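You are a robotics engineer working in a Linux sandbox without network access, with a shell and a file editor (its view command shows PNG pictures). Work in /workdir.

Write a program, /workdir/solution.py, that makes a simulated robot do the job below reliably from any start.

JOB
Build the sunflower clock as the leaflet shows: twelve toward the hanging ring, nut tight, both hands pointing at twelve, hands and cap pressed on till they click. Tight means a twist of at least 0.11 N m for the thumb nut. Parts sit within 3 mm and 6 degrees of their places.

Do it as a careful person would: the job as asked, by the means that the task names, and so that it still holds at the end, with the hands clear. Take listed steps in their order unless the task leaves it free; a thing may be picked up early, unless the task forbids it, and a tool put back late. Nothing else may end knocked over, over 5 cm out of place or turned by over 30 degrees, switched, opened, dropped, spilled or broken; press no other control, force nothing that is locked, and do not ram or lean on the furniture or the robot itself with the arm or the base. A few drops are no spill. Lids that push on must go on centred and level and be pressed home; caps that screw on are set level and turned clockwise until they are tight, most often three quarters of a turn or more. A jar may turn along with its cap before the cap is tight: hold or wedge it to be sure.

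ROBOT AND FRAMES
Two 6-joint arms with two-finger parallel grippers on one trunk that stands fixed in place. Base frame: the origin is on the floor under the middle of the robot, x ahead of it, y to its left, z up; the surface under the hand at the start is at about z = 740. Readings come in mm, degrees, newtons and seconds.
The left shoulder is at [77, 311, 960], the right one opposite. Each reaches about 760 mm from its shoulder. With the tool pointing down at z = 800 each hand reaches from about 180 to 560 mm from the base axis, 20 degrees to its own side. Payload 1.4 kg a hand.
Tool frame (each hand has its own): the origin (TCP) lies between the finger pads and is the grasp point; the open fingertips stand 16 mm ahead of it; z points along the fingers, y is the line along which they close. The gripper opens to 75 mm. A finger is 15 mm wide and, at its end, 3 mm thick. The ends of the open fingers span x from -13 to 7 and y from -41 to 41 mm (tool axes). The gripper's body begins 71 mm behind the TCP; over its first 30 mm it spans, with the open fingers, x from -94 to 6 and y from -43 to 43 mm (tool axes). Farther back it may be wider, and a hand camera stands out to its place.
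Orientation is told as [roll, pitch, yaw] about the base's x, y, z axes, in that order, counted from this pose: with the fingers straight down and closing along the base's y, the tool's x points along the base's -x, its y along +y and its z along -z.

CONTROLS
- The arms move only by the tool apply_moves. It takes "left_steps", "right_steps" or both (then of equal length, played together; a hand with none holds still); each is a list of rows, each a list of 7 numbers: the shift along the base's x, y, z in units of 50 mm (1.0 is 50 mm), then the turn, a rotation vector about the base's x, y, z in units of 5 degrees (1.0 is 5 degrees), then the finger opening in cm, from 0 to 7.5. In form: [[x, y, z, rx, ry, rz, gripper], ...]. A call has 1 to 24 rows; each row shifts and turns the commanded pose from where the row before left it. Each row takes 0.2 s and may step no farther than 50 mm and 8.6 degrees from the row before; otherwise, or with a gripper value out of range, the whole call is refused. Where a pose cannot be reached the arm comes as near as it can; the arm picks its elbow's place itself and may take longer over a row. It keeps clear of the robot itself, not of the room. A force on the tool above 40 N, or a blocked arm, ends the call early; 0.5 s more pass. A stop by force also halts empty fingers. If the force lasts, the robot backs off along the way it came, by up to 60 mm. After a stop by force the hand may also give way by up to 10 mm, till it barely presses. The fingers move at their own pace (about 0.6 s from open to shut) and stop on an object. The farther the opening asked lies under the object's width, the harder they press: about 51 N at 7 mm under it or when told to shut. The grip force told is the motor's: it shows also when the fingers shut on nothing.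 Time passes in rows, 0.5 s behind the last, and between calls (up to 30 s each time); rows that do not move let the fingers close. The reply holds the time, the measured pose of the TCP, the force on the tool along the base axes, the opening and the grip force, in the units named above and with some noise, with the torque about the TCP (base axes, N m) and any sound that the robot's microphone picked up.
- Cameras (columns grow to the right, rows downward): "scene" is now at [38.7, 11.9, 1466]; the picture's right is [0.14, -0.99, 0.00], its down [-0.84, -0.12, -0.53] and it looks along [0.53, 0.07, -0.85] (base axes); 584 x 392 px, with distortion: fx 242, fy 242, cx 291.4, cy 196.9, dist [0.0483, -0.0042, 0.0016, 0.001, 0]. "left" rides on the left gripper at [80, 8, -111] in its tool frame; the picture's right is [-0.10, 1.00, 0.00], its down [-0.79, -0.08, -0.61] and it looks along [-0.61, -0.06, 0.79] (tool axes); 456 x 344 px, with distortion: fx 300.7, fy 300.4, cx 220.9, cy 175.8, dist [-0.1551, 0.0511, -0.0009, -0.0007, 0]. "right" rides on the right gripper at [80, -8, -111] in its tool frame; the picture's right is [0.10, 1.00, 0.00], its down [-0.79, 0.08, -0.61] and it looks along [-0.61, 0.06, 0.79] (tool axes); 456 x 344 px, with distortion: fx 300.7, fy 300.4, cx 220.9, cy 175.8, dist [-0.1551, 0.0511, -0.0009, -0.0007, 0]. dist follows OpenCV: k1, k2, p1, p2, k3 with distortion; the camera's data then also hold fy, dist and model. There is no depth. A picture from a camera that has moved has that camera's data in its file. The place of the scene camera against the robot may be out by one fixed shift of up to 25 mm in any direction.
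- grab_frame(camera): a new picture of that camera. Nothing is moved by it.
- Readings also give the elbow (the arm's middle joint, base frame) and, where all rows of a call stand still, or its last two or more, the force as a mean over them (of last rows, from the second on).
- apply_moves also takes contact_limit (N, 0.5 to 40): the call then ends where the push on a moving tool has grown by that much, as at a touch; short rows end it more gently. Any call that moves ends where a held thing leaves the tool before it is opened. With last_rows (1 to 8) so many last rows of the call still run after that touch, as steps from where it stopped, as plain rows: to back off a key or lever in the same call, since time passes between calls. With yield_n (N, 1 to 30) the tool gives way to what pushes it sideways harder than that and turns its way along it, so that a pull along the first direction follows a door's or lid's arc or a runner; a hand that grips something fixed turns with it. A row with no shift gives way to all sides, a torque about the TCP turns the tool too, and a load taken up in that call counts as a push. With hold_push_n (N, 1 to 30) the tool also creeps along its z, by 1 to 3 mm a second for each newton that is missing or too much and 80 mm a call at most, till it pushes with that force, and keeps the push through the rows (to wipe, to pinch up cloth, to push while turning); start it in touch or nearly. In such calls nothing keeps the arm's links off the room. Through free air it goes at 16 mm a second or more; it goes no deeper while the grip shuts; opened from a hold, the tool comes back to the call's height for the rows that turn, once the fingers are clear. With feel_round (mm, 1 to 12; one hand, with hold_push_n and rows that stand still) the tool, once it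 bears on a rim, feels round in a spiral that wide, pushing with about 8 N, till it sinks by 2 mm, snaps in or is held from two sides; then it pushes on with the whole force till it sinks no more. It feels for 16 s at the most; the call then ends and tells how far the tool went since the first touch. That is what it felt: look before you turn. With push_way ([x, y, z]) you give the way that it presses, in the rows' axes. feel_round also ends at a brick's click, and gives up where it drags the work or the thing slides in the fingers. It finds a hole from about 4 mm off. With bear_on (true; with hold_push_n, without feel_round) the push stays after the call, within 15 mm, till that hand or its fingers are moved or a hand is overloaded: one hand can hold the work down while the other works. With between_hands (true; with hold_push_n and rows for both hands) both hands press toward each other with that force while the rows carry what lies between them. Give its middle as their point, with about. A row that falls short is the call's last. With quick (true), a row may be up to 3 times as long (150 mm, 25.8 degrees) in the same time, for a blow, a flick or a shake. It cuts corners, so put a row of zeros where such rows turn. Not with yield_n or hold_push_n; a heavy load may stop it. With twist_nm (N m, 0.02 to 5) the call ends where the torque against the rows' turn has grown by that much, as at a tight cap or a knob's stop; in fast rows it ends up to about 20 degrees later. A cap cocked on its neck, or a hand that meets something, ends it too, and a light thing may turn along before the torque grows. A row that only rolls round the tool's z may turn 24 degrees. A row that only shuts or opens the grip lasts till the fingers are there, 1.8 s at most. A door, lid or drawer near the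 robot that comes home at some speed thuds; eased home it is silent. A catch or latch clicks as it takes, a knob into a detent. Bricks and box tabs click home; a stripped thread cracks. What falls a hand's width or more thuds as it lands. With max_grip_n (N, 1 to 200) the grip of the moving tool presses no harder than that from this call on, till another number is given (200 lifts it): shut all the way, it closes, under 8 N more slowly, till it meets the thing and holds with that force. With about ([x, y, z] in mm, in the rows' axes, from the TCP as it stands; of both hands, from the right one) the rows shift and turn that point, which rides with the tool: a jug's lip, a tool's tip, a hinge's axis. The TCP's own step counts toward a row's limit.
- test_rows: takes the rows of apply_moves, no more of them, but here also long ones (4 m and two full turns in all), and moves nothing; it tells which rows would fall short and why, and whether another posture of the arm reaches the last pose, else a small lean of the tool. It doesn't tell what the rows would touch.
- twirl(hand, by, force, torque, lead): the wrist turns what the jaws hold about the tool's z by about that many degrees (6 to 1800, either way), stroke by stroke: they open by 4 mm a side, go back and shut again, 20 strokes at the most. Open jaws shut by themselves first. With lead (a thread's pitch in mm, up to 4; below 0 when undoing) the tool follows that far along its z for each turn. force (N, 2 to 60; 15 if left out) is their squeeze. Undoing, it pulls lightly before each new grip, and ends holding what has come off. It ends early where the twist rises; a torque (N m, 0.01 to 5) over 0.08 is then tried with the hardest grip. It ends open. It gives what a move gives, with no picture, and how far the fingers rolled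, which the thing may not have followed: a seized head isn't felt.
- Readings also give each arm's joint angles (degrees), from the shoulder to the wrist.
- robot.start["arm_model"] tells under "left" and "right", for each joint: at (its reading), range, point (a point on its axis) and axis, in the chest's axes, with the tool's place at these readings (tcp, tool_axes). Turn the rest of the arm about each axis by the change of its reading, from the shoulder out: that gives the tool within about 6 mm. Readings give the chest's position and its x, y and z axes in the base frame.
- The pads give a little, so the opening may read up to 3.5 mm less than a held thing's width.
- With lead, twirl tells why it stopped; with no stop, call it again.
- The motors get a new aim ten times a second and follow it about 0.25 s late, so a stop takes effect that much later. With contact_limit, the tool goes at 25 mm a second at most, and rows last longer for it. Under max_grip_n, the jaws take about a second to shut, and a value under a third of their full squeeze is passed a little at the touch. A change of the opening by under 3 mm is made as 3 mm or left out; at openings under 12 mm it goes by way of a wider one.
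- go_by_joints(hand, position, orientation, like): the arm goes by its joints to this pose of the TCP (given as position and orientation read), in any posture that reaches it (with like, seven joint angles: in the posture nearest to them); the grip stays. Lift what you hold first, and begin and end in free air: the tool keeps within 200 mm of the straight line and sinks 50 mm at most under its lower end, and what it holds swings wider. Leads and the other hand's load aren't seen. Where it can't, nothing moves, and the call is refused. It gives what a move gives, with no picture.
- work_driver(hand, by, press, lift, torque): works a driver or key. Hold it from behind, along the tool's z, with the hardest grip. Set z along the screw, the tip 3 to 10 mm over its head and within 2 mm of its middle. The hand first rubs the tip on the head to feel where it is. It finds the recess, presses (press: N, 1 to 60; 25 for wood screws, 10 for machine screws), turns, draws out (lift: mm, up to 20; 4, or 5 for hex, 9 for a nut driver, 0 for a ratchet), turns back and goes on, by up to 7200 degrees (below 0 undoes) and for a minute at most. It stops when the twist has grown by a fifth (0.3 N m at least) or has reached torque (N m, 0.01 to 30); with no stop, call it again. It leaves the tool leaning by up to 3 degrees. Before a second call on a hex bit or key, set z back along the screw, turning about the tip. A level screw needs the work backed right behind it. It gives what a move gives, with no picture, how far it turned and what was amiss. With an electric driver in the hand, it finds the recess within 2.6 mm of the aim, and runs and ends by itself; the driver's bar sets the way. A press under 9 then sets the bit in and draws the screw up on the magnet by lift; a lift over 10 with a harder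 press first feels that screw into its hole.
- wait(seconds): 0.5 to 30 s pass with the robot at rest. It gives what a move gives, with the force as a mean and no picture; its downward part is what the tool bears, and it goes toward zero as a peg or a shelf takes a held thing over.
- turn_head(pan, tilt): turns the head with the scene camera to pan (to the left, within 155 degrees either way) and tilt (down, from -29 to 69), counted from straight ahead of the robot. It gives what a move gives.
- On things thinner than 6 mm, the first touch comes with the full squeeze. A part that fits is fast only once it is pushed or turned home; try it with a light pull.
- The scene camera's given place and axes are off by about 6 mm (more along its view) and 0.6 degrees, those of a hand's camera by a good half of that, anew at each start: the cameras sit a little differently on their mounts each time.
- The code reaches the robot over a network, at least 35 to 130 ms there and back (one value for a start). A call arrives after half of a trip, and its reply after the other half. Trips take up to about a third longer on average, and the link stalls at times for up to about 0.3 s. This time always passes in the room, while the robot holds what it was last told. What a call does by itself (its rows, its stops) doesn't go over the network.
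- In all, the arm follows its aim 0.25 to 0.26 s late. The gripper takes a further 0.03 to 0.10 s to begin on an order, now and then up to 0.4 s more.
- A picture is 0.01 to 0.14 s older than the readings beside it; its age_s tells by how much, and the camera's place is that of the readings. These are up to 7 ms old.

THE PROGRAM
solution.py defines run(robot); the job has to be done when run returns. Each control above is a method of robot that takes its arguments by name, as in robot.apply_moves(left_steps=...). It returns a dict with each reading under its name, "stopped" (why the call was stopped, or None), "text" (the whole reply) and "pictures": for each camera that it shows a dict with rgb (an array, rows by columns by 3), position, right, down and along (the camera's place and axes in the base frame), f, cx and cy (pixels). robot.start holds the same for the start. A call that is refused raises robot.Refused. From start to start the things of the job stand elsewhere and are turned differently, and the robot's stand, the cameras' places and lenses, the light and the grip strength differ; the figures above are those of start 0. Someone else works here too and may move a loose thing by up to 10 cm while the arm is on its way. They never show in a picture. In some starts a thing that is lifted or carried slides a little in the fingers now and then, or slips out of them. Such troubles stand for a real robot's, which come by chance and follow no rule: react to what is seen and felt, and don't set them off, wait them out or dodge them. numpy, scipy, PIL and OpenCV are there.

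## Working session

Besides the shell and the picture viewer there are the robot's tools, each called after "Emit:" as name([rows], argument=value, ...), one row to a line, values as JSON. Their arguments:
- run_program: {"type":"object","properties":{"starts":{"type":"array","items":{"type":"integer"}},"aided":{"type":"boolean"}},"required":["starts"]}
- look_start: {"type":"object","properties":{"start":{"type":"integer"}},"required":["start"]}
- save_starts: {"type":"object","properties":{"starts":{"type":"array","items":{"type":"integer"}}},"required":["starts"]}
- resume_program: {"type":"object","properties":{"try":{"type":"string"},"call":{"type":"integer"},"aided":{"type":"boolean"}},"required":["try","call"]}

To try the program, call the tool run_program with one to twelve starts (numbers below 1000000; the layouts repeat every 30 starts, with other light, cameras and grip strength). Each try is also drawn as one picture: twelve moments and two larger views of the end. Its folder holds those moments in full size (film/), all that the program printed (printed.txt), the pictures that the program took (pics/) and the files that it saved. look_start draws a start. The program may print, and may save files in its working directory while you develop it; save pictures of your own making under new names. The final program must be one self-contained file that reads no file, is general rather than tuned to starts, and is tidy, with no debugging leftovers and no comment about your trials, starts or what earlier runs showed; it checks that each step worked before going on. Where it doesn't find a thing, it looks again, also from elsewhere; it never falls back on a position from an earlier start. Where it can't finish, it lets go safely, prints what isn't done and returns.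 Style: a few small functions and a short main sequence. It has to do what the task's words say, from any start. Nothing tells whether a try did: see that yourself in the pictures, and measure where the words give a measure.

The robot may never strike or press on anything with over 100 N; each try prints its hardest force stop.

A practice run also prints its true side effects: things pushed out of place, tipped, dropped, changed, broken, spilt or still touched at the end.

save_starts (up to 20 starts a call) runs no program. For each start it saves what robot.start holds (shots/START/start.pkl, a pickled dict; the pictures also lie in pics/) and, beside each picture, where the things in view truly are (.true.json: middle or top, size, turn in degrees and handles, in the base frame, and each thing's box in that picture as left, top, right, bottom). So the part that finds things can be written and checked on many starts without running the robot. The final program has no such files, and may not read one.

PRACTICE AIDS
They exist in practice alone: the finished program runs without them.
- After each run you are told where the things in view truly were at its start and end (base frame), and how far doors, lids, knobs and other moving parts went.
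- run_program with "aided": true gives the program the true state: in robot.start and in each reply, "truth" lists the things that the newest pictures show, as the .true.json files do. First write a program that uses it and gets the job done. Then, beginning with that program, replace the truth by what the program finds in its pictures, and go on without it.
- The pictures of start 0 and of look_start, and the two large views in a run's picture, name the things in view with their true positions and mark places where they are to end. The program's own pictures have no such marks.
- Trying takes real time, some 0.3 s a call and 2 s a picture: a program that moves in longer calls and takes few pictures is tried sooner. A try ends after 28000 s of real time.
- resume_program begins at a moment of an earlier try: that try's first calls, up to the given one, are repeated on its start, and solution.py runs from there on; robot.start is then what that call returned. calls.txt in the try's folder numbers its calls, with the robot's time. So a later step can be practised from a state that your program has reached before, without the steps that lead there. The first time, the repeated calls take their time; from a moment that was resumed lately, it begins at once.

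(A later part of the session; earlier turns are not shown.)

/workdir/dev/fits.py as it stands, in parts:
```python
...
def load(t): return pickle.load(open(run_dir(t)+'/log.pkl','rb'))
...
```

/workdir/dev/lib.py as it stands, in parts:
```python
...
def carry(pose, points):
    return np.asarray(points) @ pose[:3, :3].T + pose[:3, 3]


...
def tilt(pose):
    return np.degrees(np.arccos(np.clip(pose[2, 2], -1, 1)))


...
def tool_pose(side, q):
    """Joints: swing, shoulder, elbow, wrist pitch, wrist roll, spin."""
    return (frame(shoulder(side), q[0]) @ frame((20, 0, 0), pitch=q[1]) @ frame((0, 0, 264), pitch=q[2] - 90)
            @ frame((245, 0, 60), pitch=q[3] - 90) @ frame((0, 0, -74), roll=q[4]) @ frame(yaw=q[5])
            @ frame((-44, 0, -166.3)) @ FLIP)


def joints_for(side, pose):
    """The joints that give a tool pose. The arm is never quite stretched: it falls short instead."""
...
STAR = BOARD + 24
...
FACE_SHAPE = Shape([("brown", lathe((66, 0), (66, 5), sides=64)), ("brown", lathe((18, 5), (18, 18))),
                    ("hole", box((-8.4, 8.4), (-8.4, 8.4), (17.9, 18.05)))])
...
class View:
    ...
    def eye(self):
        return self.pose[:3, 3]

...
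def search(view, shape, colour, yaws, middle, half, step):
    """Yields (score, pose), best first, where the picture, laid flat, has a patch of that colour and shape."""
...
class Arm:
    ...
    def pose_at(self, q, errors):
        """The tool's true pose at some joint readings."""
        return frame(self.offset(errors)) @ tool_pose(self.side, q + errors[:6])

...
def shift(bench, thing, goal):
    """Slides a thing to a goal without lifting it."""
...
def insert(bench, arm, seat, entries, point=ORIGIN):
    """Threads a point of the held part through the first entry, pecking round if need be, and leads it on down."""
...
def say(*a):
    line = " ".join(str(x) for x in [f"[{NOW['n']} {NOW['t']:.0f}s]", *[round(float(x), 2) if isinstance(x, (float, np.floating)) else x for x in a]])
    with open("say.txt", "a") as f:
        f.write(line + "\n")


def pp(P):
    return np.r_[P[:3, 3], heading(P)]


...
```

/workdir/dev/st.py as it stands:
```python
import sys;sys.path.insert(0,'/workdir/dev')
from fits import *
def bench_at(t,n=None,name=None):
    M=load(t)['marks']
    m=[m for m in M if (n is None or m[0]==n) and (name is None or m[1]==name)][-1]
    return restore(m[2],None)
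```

```bash
cd /workdir/dev; cat > /tmp/q.py <<'EOF'
import sys;sys.path.insert(0,'/workdir/dev')
from st import *
L=load('051_start198')['log']
b=bench_at('051_start198',670,'free_hand'); arm=b.arms[1]
print('hold',arm.hold[:3,3], 'leads',arm.leads,'errors',arm.errors)
E={n:(name,kw,r,a) for n,name,kw,r,a in L}
err=E[597][3][1][1]
P=tool_pose('right',E[596][3][1][0])
for row in E[597][1]['right_steps']:
    row=np.array(row); Q=np.eye(4); Q[:3,:3]=Rotation.from_rotvec(row[3:6]*5,degrees=True).as_matrix()@P[:3,:3]; Q[:3,3]=P[:3,3]+row[:3]*50; P=Q
    q=joints_for('right',P); T=arm.pose_at(q,err); F=T@arm.hold
    print(q,'tcp',T[:3,3],'face',pp(F),'tilt %.1f'%tilt(F),'low %.0f'%(carry(F,FACE_SHAPE.points)[:,2].min()-STAR))
print(E[597][2]['text'][:900])
EOF
python3 /tmp/q.py
```

```text
hold [12.7 -0.  18.6] leads [[-0.  -1.9 -1.3 -1.6 -0.4 -0.8]
 [ 0.   1.7  0.8  0.7  0.7  0.8]] errors [-0.3  0.3  0.  -4.9 -0.5 -0.5 -0.1 -0.7 -2.2]
[16.3 65.9 45.8 35.   1.   1.2] tcp [ 639.3 -124.9  815.4] face [ 640.6 -124.6  793.     2. ] tilt 2.8 low 17
[16.3 64.5 44.1 38.1  1.   1.2] tcp [ 638.2 -125.3  835.2] face [ 639.5 -124.9  812.7    2. ] tilt 2.8 low 37
[16.3 62.6 41.7 42.5  1.   1.2] tcp [ 635.5 -126.   862.2] face [ 636.8 -125.7  839.7    2. ] tilt 2.8 low 63
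[16.3 59.4 41.7 45.6  1.   1.2] tcp [ 628.6 -128.   888.9] face [ 629.9 -127.7  866.5    2. ] tilt 2.8 low 90
[16.3 57.1 41.7 48.   1.   1.2] tcp [ 622.6 -129.7  908.5] face [ 623.9 -129.4  886.     2. ] tilt 2.8 low 110
[16.3 56.2 41.7 48.8  1.   1.2] tcp [ 620.2 -130.4  915.6] face [ 621.5 -130.1  893.1    2. ] tilt 2.8 low 117
[20.  56.1 41.7 46.9 -2.1 -2.9] tcp [617.1 -95.8 920.6] face [619.2 -95.1 898.2   0.6] tilt 5.0 low 120
[23.9 54.1 48.1 44.9 -4.1 -6. ] tcp [591.3 -65.9 903.9] face [592.5 -65.5 881.4   0.8] tilt 2.6 low 105
[27.8 50.  55.9 41.1 -6.1 -9.1] tcp [566.3 -37.5 903.9] face [567.6 -36.9 881.5   1. ] tilt 3.1 low 105
[ 31.6  46.   63.2  37.6  -8.1 -12.2] tcp [539.2 -12.  903.5] face [540.7 -11.2 881.1   1.1] tilt 3.8 low 104
[ 35.5  42.3  70.2  34.2 -10.1 -15.3] tcp [510.2  10.4 902.8] face [511.9  11.5 880.4   1.3] tilt 4.5 low 102
[ 39.3  38.6  76.9  30.8 -12.1 -18.4] tcp [479.8  29.6 901.6] face [481.7  31.  879.2   1.5] tilt 5.4 low 100
[ 43.2  35.   83.5  27.6 -14.2 -21.5] tcp [448.4  45.5 900. ] face [450.5  47.2 877.6   1.7] tilt 6.3 low 97
[ 43.2  35.   83.6  27.4 -14.2 -21.5] tcp [448.4  45.5 899.7] face [450.5  47.3 877.3   1.7] tilt 6.4 low 97
[ 43.2  38.8  83.7  27.3 -14.2 -21.5] tcp [444.5  41.9 864.9] face [445.5  42.6 842.4   1.8] tilt 2.6 low 66
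t: 696.9
left_position: [271.0, 442.5, 1017.2]
left_orientation: [0.1, -16.9, 1.3]
left_wrist_force: [1.8, 0.0, -2.3]
left_ft_torque: [0.1, -0.01, 0.05]
left_width: 75.0
left_finger_force: 0.0
left_joint angles: [-34.8, -8.3, 0.0, 103.0, 71.0, 80.8, -32.3]
left_elbow: [44.8, 290.0, 1220.9]
right_position: [438.6, 12.4, 853.4]
right_orientation: [-4.4, -30.5, 20.4]
right_wrist_force: [-4.8, -6.6, -1.5]
right_ft_torque: [-0.12, 0.07, 0.07]
right_width: 34.7
right_finger_force: 51.3
right_joint angles: [43.0, 37.6, 0.0, 85.8, 29.6, 105.4, 20.1]
right_elbow: [192.1, -177.0, 1169.2]
right joints allow a turn about the tool's z of: [90.0, -140.0]
chest position: [-0.1, -0.1, 960.0]
chest axes: [[1.0, 0.0, 0.0], [0.0, 1.0, 0.0], [0.0, 0.0, 1.0]]
head pan, tilt: [5.0, 58.0]
```

```bash
cd /workdir/dev; cat > /tmp/q.py <<'EOF'
import sys;sys.path.insert(0,'/workdir/dev')
from st import *
L=load('051_start198')['log']
for n,name,kw,r,a in L:
    if 578<=n<=690 and r.get('truth'):
        print(n,name,[(t['name'],t['centre'],t['yaw'],t['tilt']) for t in r['truth'] if t['name'] in('clock back','seed face')], [t['centre'] for t in r['truth'] if t['name']=='wooden petal'][:2])
EOF
python3 /tmp/q.py | cut -c1-220 | awk '{k=$0; sub(/^[0-9]+ [a-z_]+/,"",k); if (k!=p) print; p=k}'; cat pecks.py | head -30
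```

```text
578 apply_moves [('clock back', [454.0, 44.0, 794.0], -88.0, 0), ('seed face', [626.0, -131.0, 758.0], -90.0, 0)] [[523.0, 14.0, 778.0], [519.0, 80.0, 778.0]]
594 apply_moves [('clock back', [454.0, 44.0, 794.0], -88.0, 0), ('seed face', [627.0, -130.0, 758.0], -89.0, 0)] [[523.0, 14.0, 778.0], [519.0, 80.0, 778.0]]
596 apply_moves [('clock back', [454.0, 44.0, 794.0], -88.0, 0), ('seed face', [625.0, -130.0, 764.0], -89.0, 1)] [[523.0, 14.0, 778.0], [519.0, 80.0, 778.0]]
597 apply_moves [('clock back', [414.0, 79.0, 793.0], -90.0, 2), ('seed face', [434.0, 21.0, 847.0], -88.0, 2)] [[483.0, 45.0, 779.0], [482.0, 111.0, 779.0]]
598 go_by_joints [('clock back', [414.0, 79.0, 793.0], -90.0, 2), ('seed face', [436.0, 23.0, 848.0], -89.0, 2)] [[483.0, 45.0, 779.0], [482.0, 111.0, 779.0]]
600 apply_moves [('clock back', [414.0, 79.0, 793.0], -90.0, 2), ('seed face', [448.0, 45.0, 862.0], -88.0, 3)] [[483.0, 45.0, 779.0], [482.0, 111.0, 779.0]]
601 apply_moves [('clock back', [414.0, 79.0, 793.0], -90.0, 2), ('seed face', [446.0, 45.0, 856.0], -88.0, 3)] [[483.0, 45.0, 779.0], [482.0, 111.0, 779.0]]
602 apply_moves [('clock back', [414.0, 79.0, 793.0], -90.0, 2), ('seed face', [443.0, 46.0, 853.0], -88.0, 3)] [[483.0, 45.0, 779.0], [482.0, 111.0, 779.0]]
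603 apply_moves [('clock back', [414.0, 79.0, 793.0], -90.0, 2), ('seed face', [443.0, 46.0, 845.0], -87.0, 2)] [[483.0, 45.0, 779.0], [482.0, 111.0, 779.0]]
604 apply_moves [('clock back', [414.0, 79.0, 793.0], -90.0, 2), ('seed face', [444.0, 47.0, 845.0], -87.0, 3)] [[483.0, 45.0, 779.0], [482.0, 111.0, 779.0]]
605 apply_moves [('clock back', [414.0, 79.0, 793.0], -90.0, 2), ('seed face', [448.0, 46.0, 862.0], -87.0, 3)] [[483.0, 45.0, 779.0], [482.0, 111.0, 779.0]]
606 apply_moves [('clock back', [414.0, 79.0, 793.0], -90.0, 2), ('seed face', [447.0, 45.0, 857.0], -87.0, 2)] [[483.0, 45.0, 779.0], [482.0, 111.0, 779.0]]
607 apply_moves [('clock back', [414.0, 79.0, 793.0], -90.0, 2), ('seed face', [448.0, 47.0, 856.0], -87.0, 3)] [[483.0, 45.0, 779.0], [482.0, 111.0, 779.0]]
608 apply_moves [('clock back', [414.0, 79.0, 793.0], -90.0, 2), ('seed face', [447.0, 46.0, 851.0], -87.0, 2)] [[483.0, 45.0, 779.0], [482.0, 111.0, 779.0]]
609 apply_moves [('clock back', [414.0, 79.0, 793.0], -90.0, 2), ('seed face', [447.0, 46.0, 846.0], -87.0, 2)] [[483.0, 45.0, 779.0], [482.0, 111.0, 779.0]]
610 apply_moves [('clock back', [414.0, 79.0, 793.0], -90.0, 2), ('seed face', [449.0, 48.0, 842.0], -85.0, 5)] [[483.0, 45.0, 779.0], [482.0, 111.0, 779.0]]
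611 apply_moves [('clock back', [414.0, 79.0, 793.0], -90.0, 2), ('seed face', [442.0, 44.0, 863.0], -86.0, 5)] [[483.0, 45.0, 779.0], [482.0, 111.0, 779.0]]
612 apply_moves [('clock back', [414.0, 79.0, 793.0], -90.0, 2), ('seed face', [441.0, 44.0, 853.0], -86.0, 6)] [[483.0, 45.0, 779.0], [482.0, 111.0, 779.0]]
613 apply_moves [('clock back', [414.0, 79.0, 793.0], -90.0, 2), ('seed face', [441.0, 44.0, 844.0], -86.0, 6)] [[483.0, 45.0, 779.0], [482.0, 111.0, 779.0]]
614 apply_moves [('clock back', [414.0, 79.0, 793.0], -90.0, 2), ('seed face', [444.0, 47.0, 842.0], -86.0, 6)] [[483.0, 45.0, 779.0], [482.0, 111.0, 779.0]]
615 apply_moves [('clock back', [414.0, 79.0, 793.0], -90.0, 2), ('seed face', [444.0, 48.0, 840.0], -85.0, 10)] [[483.0, 45.0, 779.0], [482.0, 111.0, 779.0]]
616 apply_moves [('clock back', [414.0, 79.0, 793.0], -90.0, 2), ('seed face', [444.0, 48.0, 838.0], -85.0, 12)] [[483.0, 45.0, 779.0], [482.0, 111.0, 779.0]]
617 apply_moves [('clock back', [414.0, 79.0, 793.0], -90.0, 2), ('seed face', [445.0, 48.0, 863.0], -85.0, 11)] [[483.0, 45.0, 779.0], [482.0, 111.0, 779.0]]
618 apply_moves [('clock back', [414.0, 79.0, 793.0], -90.0, 2), ('seed face', [443.0, 47.0, 853.0], -85.0, 12)] [[483.0, 45.0, 779.0], [482.0, 111.0, 779.0]]
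619 apply_moves [('clock back', [414.0, 79.0, 793.0], -90.0, 2), ('seed face', [441.0, 47.0, 842.0], -84.0, 14)] [[483.0, 45.0, 779.0], [482.0, 111.0, 779.0]]
620 apply_moves [('clock back', [414.0, 79.0, 793.0], -90.0, 2), ('seed face', [442.0, 49.0, 843.0], -84.0, 13)] [[483.0, 45.0, 779.0], [482.0, 111.0, 779.0]]
621 apply_moves [('clock back', [414.0, 79.0, 793.0], -90.0, 2), ('seed face', [445.0, 51.0, 838.0], -84.0, 13)] [[483.0, 45.0, 779.0], [482.0, 111.0, 779.0]]
625 apply_moves [('clock back', [414.0, 79.0, 793.0], -90.0, 2), ('seed face', [441.0, 45.0, 864.0], -84.0, 11)] [[483.0, 45.0, 779.0], [482.0, 111.0, 779.0]]
626 apply_moves [('clock back', [414.0, 79.0, 793.0], -90.0, 2), ('seed face', [442.0, 44.0, 857.0], -84.0, 12)] [[483.0, 45.0, 779.0], [482.0, 111.0, 779.0]]
627 apply_moves [('clock back', [414.0, 79.0, 793.0], -90.0, 2), ('seed face', [443.0, 43.0, 854.0], -85.0, 12)] [[483.0, 45.0, 779.0], [482.0, 111.0, 779.0]]
628 apply_moves [('clock back', [414.0, 79.0, 793.0], -90.0, 2), ('seed face', [442.0, 42.0, 843.0], -85.0, 12)] [[483.0, 45.0, 779.0], [482.0, 111.0, 779.0]]
629 apply_moves [('clock back', [414.0, 79.0, 793.0], -90.0, 2), ('seed face', [445.0, 44.0, 839.0], -85.0, 12)] [[483.0, 45.0, 779.0], [482.0, 111.0, 779.0]]
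632 apply_moves [('clock back', [414.0, 79.0, 793.0], -90.0, 2), ('seed face', [448.0, 50.0, 860.0], -85.0, 12)] [[483.0, 45.0, 779.0], [482.0, 111.0, 779.0]]
633 apply_moves [('clock back', [414.0, 79.0, 793.0], -90.0, 2), ('seed face', [448.0, 50.0, 856.0], -85.0, 12)] [[483.0, 45.0, 779.0], [482.0, 111.0, 779.0]]
634 apply_moves [('clock back', [414.0, 79.0, 793.0], -90.0, 2), ('seed face', [447.0, 50.0, 853.0], -85.0, 12)] [[483.0, 45.0, 779.0], [482.0, 111.0, 779.0]]
635 apply_moves [('clock back', [414.0, 79.0, 793.0], -90.0, 2), ('seed face', [447.0, 50.0, 845.0], -85.0, 13)] [[483.0, 45.0, 779.0], [482.0, 111.0, 779.0]]
636 apply_moves [('clock back', [414.0, 79.0, 793.0], -90.0, 2), ('seed face', [448.0, 50.0, 837.0], -85.0, 14)] [[483.0, 45.0, 779.0], [482.0, 111.0, 779.0]]
638 apply_moves [('clock back', [414.0, 79.0, 793.0], -90.0, 2), ('seed face', [450.0, 53.0, 830.0], -84.0, 22)] [[483.0, 45.0, 779.0], [482.0, 111.0, 779.0]]
639 apply_moves [('clock back', [414.0, 79.0, 793.0], -90.0, 2), ('seed face', [450.0, 53.0, 827.0], -84.0, 26)] [[483.0, 45.0, 779.0], [482.0, 111.0, 779.0]]
640 apply_moves [('clock back', [414.0, 79.0, 793.0], -90.0, 2), ('seed face', [450.0, 54.0, 826.0], -84.0, 28)] [[483.0, 45.0, 779.0], [482.0, 111.0, 779.0]]
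641 apply_moves [('clock back', [414.0, 79.0, 793.0], -90.0, 2), ('seed face', [450.0, 54.0, 825.0], -84.0, 28)] [[483.0, 45.0, 779.0], [482.0, 111.0, 779.0]]
643 apply_moves [('clock back', [414.0, 79.0, 793.0], -90.0, 2), ('seed face', [450.0, 53.0, 824.0], -84.0, 29)] [[484.0, 45.0, 780.0], [482.0, 111.0, 779.0]]
644 apply_moves [('clock back', [414.0, 79.0, 793.0], -90.0, 2), ('seed face', [436.0, 40.0, 861.0], -83.0, 29)] [[483.0, 45.0, 779.0], [482.0, 111.0, 779.0]]
645 apply_moves [('clock back', [414.0, 79.0, 793.0], -90.0, 2), ('seed face', [435.0, 38.0, 853.0], -83.0, 29)] [[483.0, 45.0, 779.0], [482.0, 111.0, 779.0]]
646 apply_moves [('clock back', [414.0, 79.0, 793.0], -90.0, 2), ('seed face', [438.0, 41.0, 855.0], -83.0, 28)] [[483.0, 45.0, 779.0], [482.0, 111.0, 779.0]]
648 apply_moves [('clock back', [414.0, 79.0, 793.0], -90.0, 2), ('seed face', [436.0, 40.0, 854.0], -83.0, 29)] [[483.0, 45.0, 779.0], [482.0, 111.0, 779.0]]
649 apply_moves [('clock back', [414.0, 79.0, 793.0], -90.0, 2), ('seed face', [437.0, 40.0, 847.0], -83.0, 29)] [[483.0, 45.0, 779.0], [482.0, 111.0, 779.0]]
650 apply_moves [('clock back', [414.0, 79.0, 793.0], -90.0, 2), ('seed face', [438.0, 41.0, 846.0], -83.0, 29)] [[483.0, 45.0, 779.0], [482.0, 111.0, 779.0]]
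651 apply_moves [('clock back', [414.0, 79.0, 793.0], -90.0, 2), ('seed face', [437.0, 41.0, 843.0], -83.0, 29)] [[483.0, 45.0, 779.0], [482.0, 111.0, 779.0]]
652 apply_moves [('clock back', [414.0, 79.0, 793.0], -90.0, 2), ('seed face', [436.0, 39.0, 835.0], -83.0, 30)] [[483.0, 45.0, 779.0], [482.0, 111.0, 779.0]]
653 apply_moves [('clock back', [414.0, 79.0, 793.0], -90.0, 2), ('seed face', [440.0, 44.0, 832.0], -83.0, 29)] [[483.0, 45.0, 779.0], [482.0, 111.0, 779.0]]
655 apply_moves [('clock back', [414.0, 79.0, 793.0], -90.0, 2), ('seed face', [442.0, 44.0, 863.0], -83.0, 28)] [[483.0, 45.0, 779.0], [482.0, 111.0, 779.0]]
656 apply_moves [('clock back', [414.0, 79.0, 793.0], -90.0, 2), ('seed face', [442.0, 43.0, 854.0], -83.0, 29)] [[483.0, 45.0, 779.0], [482.0, 111.0, 779.0]]
657 apply_moves [('clock back', [414.0, 79.0, 793.0], -90.0, 2), ('seed face', [445.0, 41.0, 855.0], -83.0, 28)] [[483.0, 45.0, 779.0], [482.0, 111.0, 779.0]]
658 apply_moves [('clock back', [414.0, 79.0, 793.0], -90.0, 2), ('seed face', [445.0, 41.0, 845.0], -83.0, 29)] [[483.0, 45.0, 779.0], [482.0, 111.0, 779.0]]
659 apply_moves [('clock back', [414.0, 79.0, 793.0], -90.0, 2), ('seed face', [447.0, 42.0, 839.0], -83.0, 29)] [[483.0, 45.0, 779.0], [482.0, 111.0, 779.0]]
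660 apply_moves [('clock back', [414.0, 79.0, 793.0], -90.0, 2), ('seed face', [445.0, 40.0, 832.0], -83.0, 30)] [[483.0, 45.0, 779.0], [482.0, 111.0, 779.0]]
661 apply_moves [('clock back', [414.0, 79.0, 793.0], -90.0, 2), ('seed face', [447.0, 42.0, 829.0], -83.0, 29)] [[483.0, 45.0, 779.0], [482.0, 111.0, 779.0]]
662 apply_moves [('clock back', [414.0, 79.0, 793.0], -90.0, 2), ('seed face', [448.0, 42.0, 829.0], -83.0, 29)] [[483.0, 45.0, 779.0], [482.0, 111.0, 779.0]]
664 apply_moves [('clock back', [414.0, 79.0, 793.0], -90.0, 2), ('seed face', [437.0, 43.0, 860.0], -84.0, 29)] [[483.0, 45.0, 779.0], [482.0, 111.0, 779.0]]
665 apply_moves [('clock back', [414.0, 79.0, 793.0], -90.0, 2), ('seed face', [438.0, 48.0, 861.0], -83.0, 28)] [[483.0, 45.0, 779.0], [482.0, 111.0, 779.0]]
666 apply_moves [('clock back', [414.0, 79.0, 793.0], -90.0, 2), ('seed face', [436.0, 50.0, 854.0], -83.0, 29)] [[483.0, 45.0, 779.0], [482.0, 111.0, 779.0]]
667 apply_moves [('clock back', [414.0, 79.0, 793.0], -90.0, 2), ('seed face', [435.0, 49.0, 843.0], -83.0, 30)] [[483.0, 45.0, 779.0], [482.0, 111.0, 779.0]]
668 apply_moves [('clock back', [414.0, 79.0, 793.0], -90.0, 2), ('seed face', [436.0, 50.0, 837.0], -83.0, 30)] [[483.0, 45.0, 779.0], [482.0, 111.0, 779.0]]
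669 apply_moves [('clock back', [414.0, 79.0, 793.0], -90.0, 2), ('seed face', [439.0, 52.0, 830.0], -83.0, 30)] [[483.0, 45.0, 779.0], [482.0, 111.0, 779.0]]
673 apply_moves [('clock back', [414.0, 79.0, 793.0], -90.0, 2), ('seed face', [437.0, 50.0, 868.0], -83.0, 30)] [[483.0, 45.0, 779.0], [482.0, 111.0, 779.0]]
674 apply_moves [('clock back', [414.0, 79.0, 793.0], -90.0, 2), ('seed face', [629.0, -135.0, 777.0], -86.0, 18)] [[483.0, 45.0, 779.0], [482.0, 111.0, 779.0]]
675 go_by_joints [('clock back', [414.0, 79.0, 793.0], -90.0, 2), ('seed face', [630.0, -134.0, 777.0], -86.0, 17)] [[483.0, 45.0, 779.0], [482.0, 111.0, 779.0]]
676 apply_moves [('clock back', [414.0, 79.0, 793.0], -90.0, 2), ('seed face', [638.0, -131.0, 769.0], -86.0, 10)] [[483.0, 45.0, 779.0], [482.0, 111.0, 779.0]]
677 apply_moves [('clock back', [414.0, 79.0, 793.0], -90.0, 2), ('seed face', [636.0, -132.0, 758.0], -86.0, 0)] [[483.0, 45.0, 779.0], [482.0, 111.0, 779.0]]
import sys,re,glob,collections
R=collections.defaultdict(list)
for pat in sys.argv[1:]:
  for d in sorted(glob.glob(f'/workdir/runs/{pat}*')):
    part=lean=None;n=0;last=None
    for l in open(d+'/say.txt'):
        if m:=re.search(r'-> set \w tool.*lean (\d+)',l): lean=int(m[1])
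        if m:=re.search(r'\] lift  (\w+)',l): part=m[1];n=0;edges=0
        if 'lower -> False' in l: n+=1
        if '] mount ' in l: R[part,lean].append(n)
        if 'did not go in' in l and 'MISSED' in l: R[part,lean].append('X')
for k in sorted(R): print(k,collections.Counter(R[k]).most_common())
```

```bash
cd /workdir/dev; cat > knocks.py <<'EOF'
"""clock displacements in aided logs, outside shift()"""
import sys,glob,pickle,re,os,numpy as np
tot=0
for pat in sys.argv[1:]:
  for d in sorted(glob.glob(f'/workdir/runs/{pat}*')):
    if not os.path.exists(d+'/log.pkl'): continue
    try: D=pickle.load(open(d+'/log.pkl','rb'))
    except Exception as e: continue
    L=D['log'];M=[(m[0],m[1]) for m in D['marks']]
    last=None;out=[];seen=0
    for n,name,kw,r,a in L:
        c=[t for t in r.get('truth',[]) if t['name']=='clock back']
        if not c: continue
        seen=1
        p=np.array(c[0]['centre'][:2])
        if last is not None and np.linalg.norm(p-last)>4:
            ms=[m[1] for m in M if m[0]<n]
            step=[m for m in ms if m in('set_petal','set_face','set_nut','tighten_nut','press_on','tuck_in_petals')][-1:]
            if ms and ms[-1]!='shift':
                rows=len(kw.get('left_steps',kw.get('right_steps',[])))
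                out.append(f"{n}:{(step or ['-'])[0]}/{ms[-1]} r{rows} {np.linalg.norm(p-last):.0f}")
        last=p
    tot+=seen
    if out: print(os.path.basename(d),'; '.join(out)[:260])
print(tot,'aided logs')
EOF
python3 knocks.py 03 04 05 02 2>&1 | tail -50
```

```text
036_start34 114:-/shift_clock r16 114; 115:-/shift_clock r6 19; 377:set_petal/shift_clock r24 30; 451:set_petal/shift_clock r24 15
036_start37 128:-/shift_clock r17 117; 129:-/shift_clock r7 25; 400:set_petal/shift_clock r24 18; 462:set_petal/shift_clock r24 15
036_start42 67:-/shift_clock r16 115; 68:-/shift_clock r7 24; 405:set_petal/shift_clock r24 16
036_start43 74:-/shift_clock r16 112; 75:-/shift_clock r7 25; 407:set_petal/shift_clock r24 20; 589:set_petal/approach r17 44; 598:set_petal/set_down r2 5; 599:set_petal/set_down r5 6
036_start44 112:-/shift_clock r21 168; 113:-/shift_clock r6 19; 418:set_petal/shift_clock r24 18; 419:set_petal/shift_clock r6 4; 574:set_petal/approach r17 40
036_start46 67:-/shift_clock r23 88; 68:-/shift_clock r5 14; 370:set_petal/shift_clock r24 19
036_start47 93:-/shift_clock r17 120; 94:-/shift_clock r6 19; 394:set_petal/shift_clock r24 21; 1097:set_petal/approach r10 36
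036_start49 88:-/shift_clock r19 93; 89:-/shift_clock r6 25; 484:set_petal/shift_clock r24 23; 485:set_petal/shift_clock r6 6; 486:set_petal/shift_clock r6 9; 487:set_petal/shift_clock r6 11; 1402:set_petal/shift_clock r24 15
036_start51 77:-/shift_clock r17 116; 78:-/shift_clock r6 19; 495:set_petal/shift_clock r24 17; 657:set_petal/approach r17 48
036_start53 90:-/shift_clock r16 112; 91:-/shift_clock r6 20; 351:set_petal/shift_clock r24 21; 421:set_petal/shift_clock r24 29; 576:set_petal/approach r17 23; 1418:set_petal/shift_clock r24 9
036_start59 92:-/shift_clock r13 84; 93:-/shift_clock r7 21; 491:set_petal/shift_clock r24 9; 493:set_petal/shift_clock r6 9; 494:set_petal/shift_clock r6 10; 1046:set_petal/approach r10 40; 1054:set_petal/set_down r5 4
038_start61 86:set_petal/shift_clock r16 115; 87:set_petal/shift_clock r6 14
038_start62 73:set_petal/shift_clock r17 119; 74:set_petal/shift_clock r6 22
038_start64 110:set_petal/shift_clock r17 117; 111:set_petal/shift_clock r6 22
038_start73 70:set_petal/shift_clock r17 119; 71:set_petal/shift_clock r6 22
038_start74 113:set_petal/shift_clock r21 171; 967:tighten_nut/tighten_nut r7 5
038_start76 66:set_petal/shift_clock r23 85; 67:set_petal/shift_clock r6 17
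038_start77 88:set_petal/shift_clock r16 111; 89:set_petal/shift_clock r7 23
038_start79 74:set_petal/shift_clock r17 124; 75:set_petal/shift_clock r6 21
038_start81 70:set_petal/shift_clock r17 118; 71:set_petal/shift_clock r6 20
038_start83 94:set_petal/shift_clock r16 108; 95:set_petal/shift_clock r7 34
038_start89 112:set_petal/shift_clock r13 89; 113:set_petal/shift_clock r6 18
039_start102 67:set_petal/shift_clock r18 107; 68:set_petal/shift_clock r5 14
039_start103 70:set_petal/shift_clock r18 100; 71:set_petal/shift_clock r6 22
039_start106 69:set_petal/shift_clock r24 101; 71:set_petal/shift_clock r5 13
039_start107 90:set_petal/shift_clock r18 101; 91:set_petal/shift_clock r6 20
039_start111 71:set_petal/shift_clock r17 103; 72:set_petal/shift_clock r6 18
039_start115 89:set_petal/shift_clock r20 105; 90:set_petal/shift_clock r6 20
039_start118 113:set_petal/shift_clock r21 109; 114:set_petal/shift_clock r6 19
039_start119 69:set_petal/shift_clock r17 81; 70:set_petal/shift_clock r5 15
039_start91 122:set_petal/shift_clock r17 97; 123:set_petal/shift_clock r7 26
039_start94 107:set_petal/shift_clock r21 98; 108:set_petal/shift_clock r7 27
039_start95 87:set_petal/shift_clock r18 105; 88:set_petal/shift_clock r6 17
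039_start98 70:set_petal/shift_clock r22 102; 71:set_petal/shift_clock r6 24
040_start120 77:set_petal/shift_clock r19 105; 78:set_petal/shift_clock r6 21
040_start122 73:set_petal/shift_clock r19 97; 74:set_petal/shift_clock r7 25
040_start123 86:set_petal/shift_clock r17 101; 87:set_petal/shift_clock r6 25
040_start126 64:set_petal/shift_clock r24 105; 66:set_petal/shift_clock r4 9
040_start127 94:set_petal/shift_clock r19 103; 95:set_petal/shift_clock r6 26
040_start129 85:set_petal/shift_clock r19 106; 86:set_petal/shift_clock r6 20
040_start130 47:set_petal/shift_clock r18 104; 48:set_petal/shift_clock r6 20
040_start131 66:set_petal/shift_clock r24 91; 68:set_petal/shift_clock r5 16
040_start134 90:set_petal/shift_clock r19 138; 91:set_petal/shift_clock r7 22; 1867:press_on/approach r14 9
040_start135 70:set_petal/shift_clock r17 105; 71:set_petal/shift_clock r6 17
040_start138 90:set_petal/shift_clock r21 101; 91:set_petal/shift_clock r7 27
040_start139 48:set_petal/shift_clock r24 93; 49:set_petal/shift_clock r5 18
046_start152 73:set_petal/fetch r17 71
051_start198 597:set_face/lift r15 53
021_start0 55:-/shift_clock r15 111
103 aided logs
```

```bash
cd /workdir/dev; sed -i "s/if ms and ms\[-1\]!='shift':/if ms and not ms[-1].startswith('shift'):/" knocks.py; python3 knocks.py 03 04 05 2>&1 | tail -30
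cat > dips.py <<'EOF'
"""at the end of each travel with a held part: true height of the part against the planned height"""
import sys,glob,re,os,collections,numpy as np
R=collections.defaultdict(list)
for pat in sys.argv[1:]:
  for d in sorted(glob.glob(f'/workdir/runs/{pat}*')):
    if not os.path.exists(d+'/say.txt'): continue
    part=None;k=0
    for l in open(d+'/say.txt'):
        if m:=re.search(r'\] lift  (\w+)',l): part=m[1];k=0
        if m:=re.search(r'  hold .* at \[(.*?)\] tilt',l):
            k+=1
            if k==2: R[part].append((round(float(m[1].split()[2])-773),os.path.basename(d)))
for p,v in R.items():
    v.sort(); z=np.array([a for a,_ in v]); print(p,len(v),np.percentile(z,[0,5,25,50,75,100]),v[:5])
EOF
python3 dips.py 038 039 040 051
```

```text
032_start6 919:tighten_nut/tighten_nut r2 4; 964:tighten_nut/tighten_nut r2 4; 1069:tighten_nut/tighten_nut r2 4; 1089:tighten_nut/tighten_nut r6 8; 1091:tighten_nut/tighten_nut r7 11; 1093:tighten_nut/tighten_nut r7 12; 1106:tighten_nut/tighten_nut r7 5; 1108:tighten_nu
036_start43 589:set_petal/approach r17 44; 598:set_petal/set_down r2 5; 599:set_petal/set_down r5 6
036_start44 574:set_petal/approach r17 40
036_start47 1097:set_petal/approach r10 36
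036_start51 657:set_petal/approach r17 48
036_start53 576:set_petal/approach r17 23
036_start59 1046:set_petal/approach r10 40; 1054:set_petal/set_down r5 4
038_start74 967:tighten_nut/tighten_nut r7 5
040_start134 1867:press_on/approach r14 9
046_start152 73:set_petal/fetch r17 71
051_start198 597:set_face/lift r15 53
93 aided logs
petal 263 [25. 26. 28. 30. 31. 36.] [(25, '039_start106'), (25, '040_start129'), (26, '038_start74'), (26, '038_start74'), (26, '038_start79')]
face 34 [66.   75.25 80.   82.   85.75 88.  ] [(66, '051_start198'), (72, '039_start115'), (77, '040_start129'), (77, '040_start139'), (79, '039_start103')]
thumb 31 [73.  78.5 82.  85.  88.  90. ] [(73, '039_start98'), (78, '039_start95'), (79, '040_start126'), (79, '040_start138'), (81, '039_start111')]
hour 49 [76.  79.4 85.  87.  89.  98. ] [(76, '040_start129'), (78, '040_start127'), (79, '040_start131'), (80, '040_start123'), (80, '040_start131')]
minute 34 [78.  80.3 84.  87.  88.  91. ] [(78, '040_start130'), (79, '040_start134'), (81, '040_start129'), (82, '040_start134'), (82, '051_start183')]
cap 19 [83.  84.8 87.  88.  89.  92. ] [(83, '038_start74'), (85, '039_start91'), (86, '039_start119'), (87, '038_start62'), (87, '038_start79')]
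```

```bash
cd /workdir/dev; cat > /tmp/q.py <<'EOF'
import sys,glob,re,os
for pat in ('036','038','039','040','051'):
  out=[]
  for d in sorted(glob.glob(f'/workdir/runs/{pat}*')):
    if not os.path.exists(d+'/say.txt'): continue
    on=False;z=None;n=0;res=[]
    for l in open(d+'/say.txt'):
        if '] lift  face' in l: on=True;n=0;z=None
        if on and (m:=re.search(r'edge .* z (-?[\d.]+)',l)):
            v=float(m[1])
            if v>40 and z is not None and z>30 and v>z+6: n+=1
            z=v
        if on and ('] insert' in l or 'MISSED' in l): res.append(str(n)+('X' if 'MISSED' in l else ''));on=False
    out.append('/'.join(res))
  print(pat,out)
EOF
python3 /tmp/q.py; grep -h "Missed" ../runs/04[1]_*/printed.txt ../runs/050_*/printed.txt | sort | uniq -c | sort -rn
```

```text
036 ['0', '0/0X/0X/0X', '0', '', '', '0', '0', '', '', '', '', '0']
038 ['', '0X/0', '0X', '', '', '0/0', '', '', '0', '', '0', '0']
039 ['0', '0', '0', '0', '0', '0', '0X/0', '0', '0', '0', '0', '0']
040 ['0', '0', '0X/0/0', '0', '0', '0', '0', '0', '0', '0', '0', '0X/0X/0/0']
051 ['0', '0', '8X/0']
      6 Missed: the clock is not where it was.
      4 Missed: the petal is not where it was.
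      2 Missed: the left arm was stopped (stopped in row 6 (left hand): the held thing left the tool; the commanded pose is now the measured one).
      1 Missed: the right arm was stopped (stopped in row 7 (right hand): the held thing left the tool; the commanded pose is now the measured one).
      1 Missed: the right arm was stopped (stopped in row 1 (right hand): the force on the tool passed its limit at 40 N (the readings are from after the stop); the commanded pose is now the measured one).
      1 Missed: the petal is not in the hand.
      1 Missed: the petal does not sit right.
      1 Missed: the left arm was stopped (stopped in row 4 (left hand): the held thing left the tool; the commanded pose is now the measured one).
      1 Missed: the fingers did not get down beside the thumb nut.
      1 Missed: the fingers did not get down beside the petal.
      1 Missed: the fingers did not get down beside the face.
      1 Missed: the face did not go over the pin.
```

```bash
cd /workdir; cat runs/050_start190/printed.txt; echo ---; cat runs/051_start190/printed.txt; echo ---; cat runs/050_start183/printed.txt; echo; grep -n -i "force on the tool\|left the tool\|stopped" runs/050_start190/calls.txt | head; head -5 runs/050_start190/calls.txt | cut -c1-200; wc -l runs/050_start190/calls.txt
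```

```text
Missed: the right arm was stopped (stopped in row 1 (right hand): the force on the tool passed its limit at 40 N (the readings are from after the stop); the commanded pose is now the measured one).
Missed: the left arm was stopped (stopped in row 6 (left hand): the held thing left the tool; the commanded pose is now the measured one).
The clock is built.
---
Missed: the left arm was stopped (stopped in row 6 (left hand): the held thing left the tool; the commanded pose is now the measured one).
Missed: the left arm was stopped (stopped in row 6 (left hand): the held thing left the tool; the commanded pose is now the measured one).
The clock is built.
calls 1160 sim 1327.3 real 2029 cpu 86
---
Missed: the petal does not sit right.
Missed: the petal is not in the hand.
Missed: the clock is not where it was.
Missed: the clock is not where it was.
Missed: the clock is not where it was.
Missed: the clock is not where it was.
Missed: the clock is not where it was.
Missed: the clock is not where it was.
Not done: gave up after 8 tries. On the clock: ['petal'].

1 1.2 s turn_head
2 4.3 s apply_moves
3 5.0 s go_by_joints
4 5.1 s grab_frame
5 5.5 s grab_frame
1187 runs/050_start190/calls.txt
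```

```bash
cd /workdir; ls runs/050_start190 runs/050_start190/film; python3 - <<'EOF'
import json,glob,numpy as np
fs=sorted(glob.glob('/workdir/runs/050_start190/pics/*.json'),key=lambda f:int(f.split('/')[-1].split('_')[0]))
last=None;out=[]
for f in fs:
    j=json.load(open(f)); p=np.array(j['position']); cam=f.split('_')[-1][0]
    if last is None or cam!=last[0] or np.linalg.norm(p-last[1])>70:
        out.append(f"{f.split('/')[-1].split('_')[0]}{cam}({p[0]:.0f},{p[1]:.0f},{p[2]:.0f})")
    last=(cam,p)
print(' '.join(out))
EOF
```

```text
runs/050_start190:
calls.txt
film
film.png
pics
printed.txt
solution.py

runs/050_start190/film:
00_0s.png
01_48s.png
02_94s.png
03_147s.png
04_238s.png
05_369s.png
06_516s.png
07_675s.png
08_784s.png
09_966s.png
10_1188s.png
11_1398s.png
000l(193,459,1082) 000s(33,18,1462) 000r(265,-203,1083) 005s(39,8,1466) 006l(193,459,1082) 009l(212,248,1078) 013l(299,24,1021) 016l(371,189,965) 020l(438,351,962) 021r(161,-446,1097) 027r(278,-127,1073) 030r(464,-172,1017) 034r(384,-42,965) 037r(276,103,965) 041s(39,8,1466) 047l(409,121,945) 060l(319,52,925) 066r(256,-177,925) 087r(460,-13,956) 128r(452,-254,946) 155r(238,-229,920) 187r(372,-142,903) 225l(298,354,930) 249l(475,415,903) 265l(422,68,890) 311l(304,477,951) 334l(374,430,922) 349l(422,47,910) 392l(558,415,944) 402l(514,258,940) 417l(428,45,921) 449l(493,548,935) 453l(580,483,961) 476l(433,559,934) 491l(373,225,909) 530l(563,412,917) 556l(267,125,913) 603l(545,523,903) 611l(463,501,928) 629l(261,-20,918) 680l(243,193,1035) 683s(39,8,1466) 686r(355,-34,945) 689r(506,-272,886) 702r(306,71,922) 736l(390,515,923) 739l(465,624,930) 760s(39,8,1466) 763l(398,516,920) 776l(349,113,957) 828l(241,197,1036) 833r(257,-125,1026) 838l(376,230,956) 855l(243,195,1032) 858l(509,120,964) 863l(389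,-42,922) 1050r(336,-228,931) 1071r(448,-268,958) 1087r(469,35,1011) 1130r(454,-270,931) 1151r(492,-271,958) 1164r(470,44,1006) 1189l(348,344,933) 1204l(360,105,972) 1241l(240,196,1034)
```

```bash
cd /workdir; python3 - <<'EOF'
import json,glob,numpy as np
from PIL import Image,ImageDraw
fs=sorted(glob.glob('/workdir/runs/050_start190/pics/*.png'),key=lambda f:int(f.split('/')[-1].split('_')[0]))
fs=[f for f in fs if 120<=int(f.split('/')[-1].split('_')[0])<=190]
for f in fs:
    j=json.load(open(f[:-4]+'.json')); print(f.split('/')[-1],np.round(j['position']),np.round(j['along'],2))
fs=fs[:12]
W=Image.new('RGB',(456*4,344*3))
for i,f in enumerate(fs):
    im=Image.open(f).convert('RGB'); ImageDraw.Draw(im).text((5,5),f.split('/')[-1],fill=(255,0,0)); W.paste(im,(456*(i%4),344*(i//4)))
W.resize((1368,774)).save('/tmp/m190.png')
EOF
sed -n 120,160p runs/050_start190/calls.txt | tr '\n' ';'
```

```text
121_right.png [460. -10. 924.] [ 0.21 -0.24 -0.95]
125_right.png [460. -10. 967.] [ 0.2  -0.25 -0.95]
128_right.png [ 452. -254.  946.] [-0.02 -0.58 -0.82]
131_right.png [ 410. -238.  901.] [ 0.12 -0.61 -0.78]
142_right.png [ 412. -237.  877.] [ 0.1  -0.59 -0.8 ]
155_right.png [ 238. -229.  920.] [ 0.35  0.7  -0.63]
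157_right.png [ 238. -225.  869.] [ 0.35  0.69 -0.63]
171_right.png [ 231. -239.  908.] [ 0.37  0.75 -0.55]
174_right.png [ 238. -235.  860.] [ 0.39  0.74 -0.55]
182_right.png [ 238. -233.  838.] [ 0.38  0.73 -0.57]
187_right.png [ 372. -142.  903.] [ 0.26  0.8  -0.54]
189_right.png [ 376. -143.  892.] [ 0.25  0.79 -0.56]
120 143.3 s apply_moves;121 144.3 s apply_moves;122 146.0 s apply_moves;123 146.0 s grab_frame;124 147.4 s apply_moves;125 152.8 s apply_moves;126 156.9 s apply_moves;127 157.7 s go_by_joints;128 159.4 s apply_moves;129 161.8 s apply_moves;130 163.4 s apply_moves;131 166.0 s apply_moves;132 166.7 s go_by_joints;133 166.8 s grab_frame;134 169.2 s apply_moves;135 169.3 s grab_frame;136 170.3 s apply_moves;137 171.2 s apply_moves;138 172.2 s apply_moves;139 173.1 s apply_moves;140 174.1 s apply_moves;141 175.0 s apply_moves;142 176.1 s apply_moves;143 177.3 s apply_moves;144 178.4 s apply_moves;145 180.2 s apply_moves;146 183.2 s apply_moves;147 183.9 s go_by_joints;148 184.0 s grab_frame;149 186.4 s apply_moves;150 186.5 s grab_frame;151 187.5 s apply_moves;152 188.4 s apply_moves;153 189.4 s apply_moves;154 190.4 s apply_moves;155 191.3 s apply_moves;156 192.3 s apply_moves;157 193.9 s apply_moves;158 194.0 s grab_frame;159 195.4 s apply_moves;160 199.2 s apply_moves;
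```

View /tmp/m190.png

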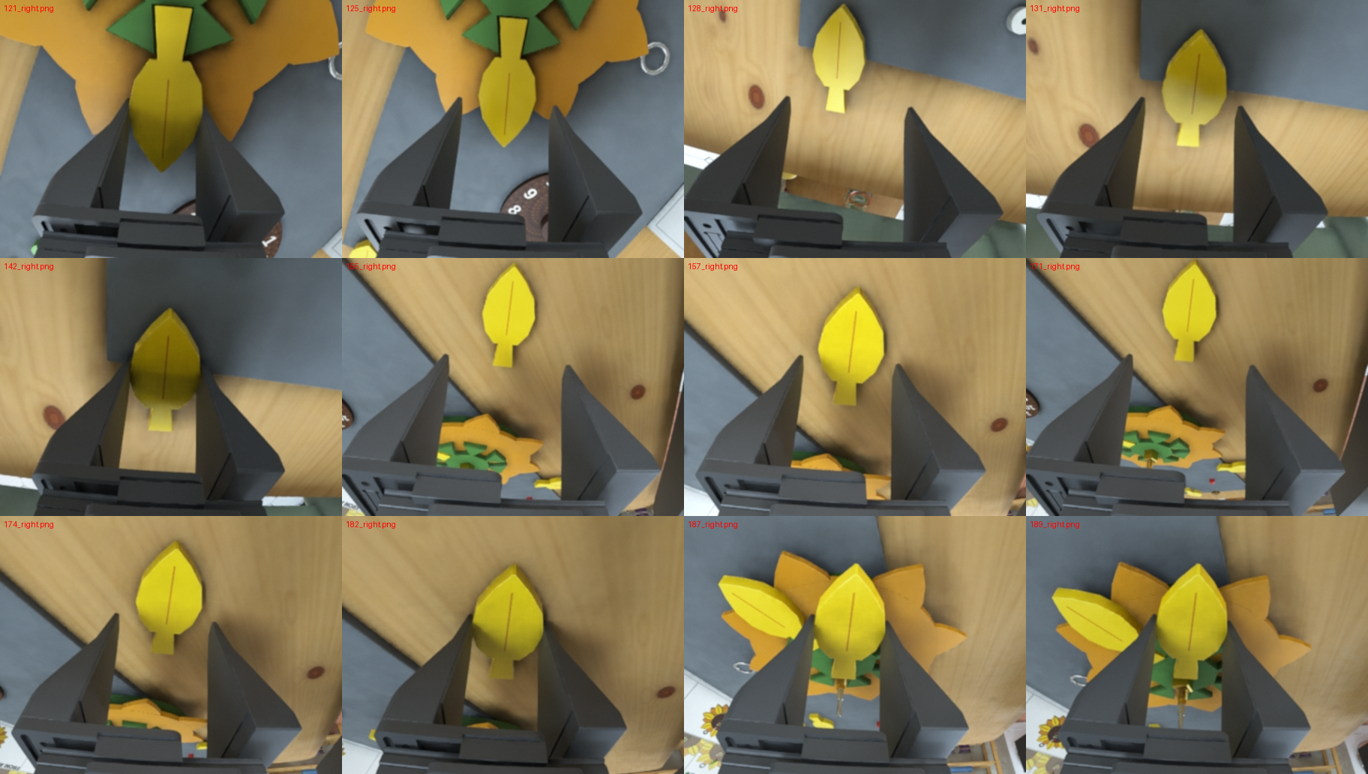

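```bash
cd /workdir; awk -F'[][ ]' '$2>=126 && $2<=160' runs/051_start190/say.txt | cut -c1-185 | head -50
```

```text
[130 162s]   located petal[ 295.  -133.2  739.4 -119.7] tilt 0.37 true [293.0, -135.0, 745.0] -120.0 tilt 0
[130 162s]   -> set R tool[ 290.6 -140.7  756.2   60.3] lean 10 to[ 414.5  -31.1  774.9 -109.5]
[130 162s] lift  petal[ 295.  -133.2  739.4 -119.7] R [ 290.6 -140.7  756.2 -119.7]
[132 164s]   sight petal[ 295.1 -131.9  738.6 -119.2] 0.91
[133 166s]      edge [ -1.55   0.3  -16.48] 0.0 z -28.35 sh 0.91 lag [-0.1  0.9 -0.2 -1.   0.8  0.9] F [-1.3 -1.9  1.7]
[134 166s]      edge [1.38 0.83 0.  ] 0.0 z -28.7 sh 0.91 lag [ 0.2  0.8 -0.  -0.9 -0.4  0.5] F [-1.3 -0.4  2.4]
[135 167s]      edge [-0.9   1.08  0.  ] 0.0 z -28.61 sh 0.91 lag [-0.   0.9  0.  -0.8  0.9  0.5] F [-1.5 -1.   2.3]
[136 168s]      edge [-0.79  0.65  0.  ] 0.0 z -28.63 sh 0.91 lag [ 0.   0.9 -0.   0.6  0.8  0.5] F [-2.2 -1.4  1.9]
[137 169s]      edge [ 0  0 -5] 0.0 z -32.57 sh 0.91 lag [ 0.   1.1 -0.  -1.2  0.7  0.5] F [-1.2 -0.4  2.1]
[138 170s]      edge [ 0  0 -5] 0.0 z -34.21 sh 0.91 lag [ 0.1  1.9  0.  -1.6  0.7  0.5] F [-1.9 -1.2  7.6]
[139 171s]      edge [ 0  0 -5] 0.0 z -34.6 sh 0.91 lag [ 0.   2.9 -0.  -2.4  0.7  0.5] F [-4.1 -1.5 13. ]
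[140 173s]   picked at [ 7.5  1.5 -0.5] w 43.5 F [-4.2 -2.8 13.7]
[141 173s]   hold [-5.1  0.2 17.7] d [0.2 1.3 0.  0.  0.2 0.2] share 0.99 at [ 296.7 -132.7  737.5 -119. ] tilt 0.05 true [295.0, -135.0, 745.0] -120.0 tilt 0
[142 174s] approach  R [ -32.5  -78.5    0.  -112.5]
[145 179s]   hold [-4.8  0.3 17.6] d [ 0.3 -0.   0.1  0.   0.2  0.1] share 0.92 at [ 417.6  -29.6  805.2 -109.5] tilt 2.05 true [415.0, -32.0, 811.0] -111.0 tilt 2
[145 179s]   clock [445.6  50.  772.3   3.2] d [ 2.8  0.8 -2.7  0.2  0.4  0.2] tilt 0.36 share 0.92 true [456.0, 48.0, 794.0] -88.0 tilt 0
[145 179s]   errors [ 0.   0.2  0.1  2.2 -1.6  2.1 -0.6 -0.5 -0.6] clock [445.7  50.1 772.5   3.2] tilt 0.29
[145 179s]   located clock back[445.7  50.1 772.5   3.2] tilt 0.29 true [456.0, 48.0, 794.0] -88.0 tilt 0
[146 181s] insert  R [ -32.5  -78.5    0.  -112.5] ((7.35 0.60) (2.50 0.60)) [-37.   0.   0.]
[148 182s]      edge [-1.88 -2.4  -8.59] -0.0 z 13.3 sh 0.89 lag [ 0.   1.5 -0.2 -0.8 -0.4  0.8] F [-3.1 -2.3  1.3]
[150 183s]      edge [-0.8  -1.73 -3.96] -0.0 z 7.68 sh 0.89 lag [ 0.   1.3 -0.3 -0.7 -0.6  0.8] F [-3.  -3.   0.3]
[152 184s]      edge [ 0.81 -0.47  0.  ] -0.0 z 7.7 sh 0.9 lag [-0.1  1.3 -0.2 -1.  -0.6  0.8] F [-4.8 -3.3  1.4]
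[154 185s]      edge [ 0.24  0.27 -2.  ] -0.0 z 5.27 sh 0.9 lag [-0.1  1.3 -0.2 -1.2 -0.6  0.8] F [-4.1 -2.1  1.4]
[156 186s]      edge [0.75 0.67 0.  ] -0.0 z 4.8 sh 0.91 lag [-0.2  1.2 -0.3 -1.2 -0.5  0.8] F [-3.8 -2.5  0.5]
[158 188s]      edge [ 0.13  0.5  -2.  ] -0.0 z 4.21 sh 0.92 lag [-0.1  1.4 -0.3 -1.4  0.5  0.8] F [-4.2 -1.7  1.3]
[160 189s]      edge [-0.02  0.2  -2.  ] -0.0 z 2.68 sh 0.91 lag [-0.1  1.4 -0.2 -1.3  0.6  0.8] F [-3.5 -2.9  2.1]
```

```bash
cd /workdir; python3 - <<'EOF'
import json,glob,numpy as np
d='/workdir/runs/050_start190'
fs=sorted(glob.glob(d+'/pics/*.png'),key=lambda f:int(f.split('/')[-1].split('_')[0]))
C=[l.split() for l in open(d+'/calls.txt')]
ns=[int(c[0]) for c in C if len(c)>3 and c[3]=='grab_frame']
fs=fs[-len(ns):]
m={n:f.split('/')[-1] for n,f in zip(ns,fs)}
t0=0
for c in C:
    if len(c)>3:
        if 128<=int(c[0])<=180: print(c[0],c[3][:5],round(float(c[1])-t0,1),m.get(int(c[0]),''),end=' | ')
        t0=float(c[1])
EOF
```

```text
128 apply 1.7  | 129 apply 2.4  | 130 apply 1.6  | 131 apply 2.6  | 132 go_by 0.7  | 133 grab_ 0.1 155_right.png | 134 apply 2.4  | 135 grab_ 0.1 157_right.png | 136 apply 1.0  | 137 apply 0.9  | 138 apply 1.0  | 139 apply 0.9  | 140 apply 1.0  | 141 apply 0.9  | 142 apply 1.1  | 143 apply 1.2  | 144 apply 1.1  | 145 apply 1.8  | 146 apply 3.0  | 147 go_by 0.7  | 148 grab_ 0.1 171_right.png | 149 apply 2.4  | 150 grab_ 0.1 174_right.png | 151 apply 1.0  | 152 apply 0.9  | 153 apply 1.0  | 154 apply 1.0  | 155 apply 0.9  | 156 apply 1.0  | 157 apply 1.6  | 158 grab_ 0.1 182_right.png | 159 apply 1.4  | 160 apply 3.8  | 161 go_by 0.7  | 162 grab_ 0.0 187_right.png | 163 apply 1.6  | 164 grab_ 0.2 189_right.png | 165 apply 1.1  | 166 grab_ 0.0 191_right.png | 167 apply 1.1  | 168 grab_ 0.2 193_right.png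 | 169 apply 1.1  | 170 grab_ 0.1 195_right.png | 171 apply 1.1  | 172 grab_ 0.0 197_right.png | 173 apply 1.1  | 174 grab_ 0.1 199_right.png | 175 apply 1.1  | 176 grab_ 0.0 201_right.png | 177 apply 1.1  | 178 grab_ 0.1 204_right.png | 179 apply 1.2  | 180 grab_ 0.0 206_right.png | 
```

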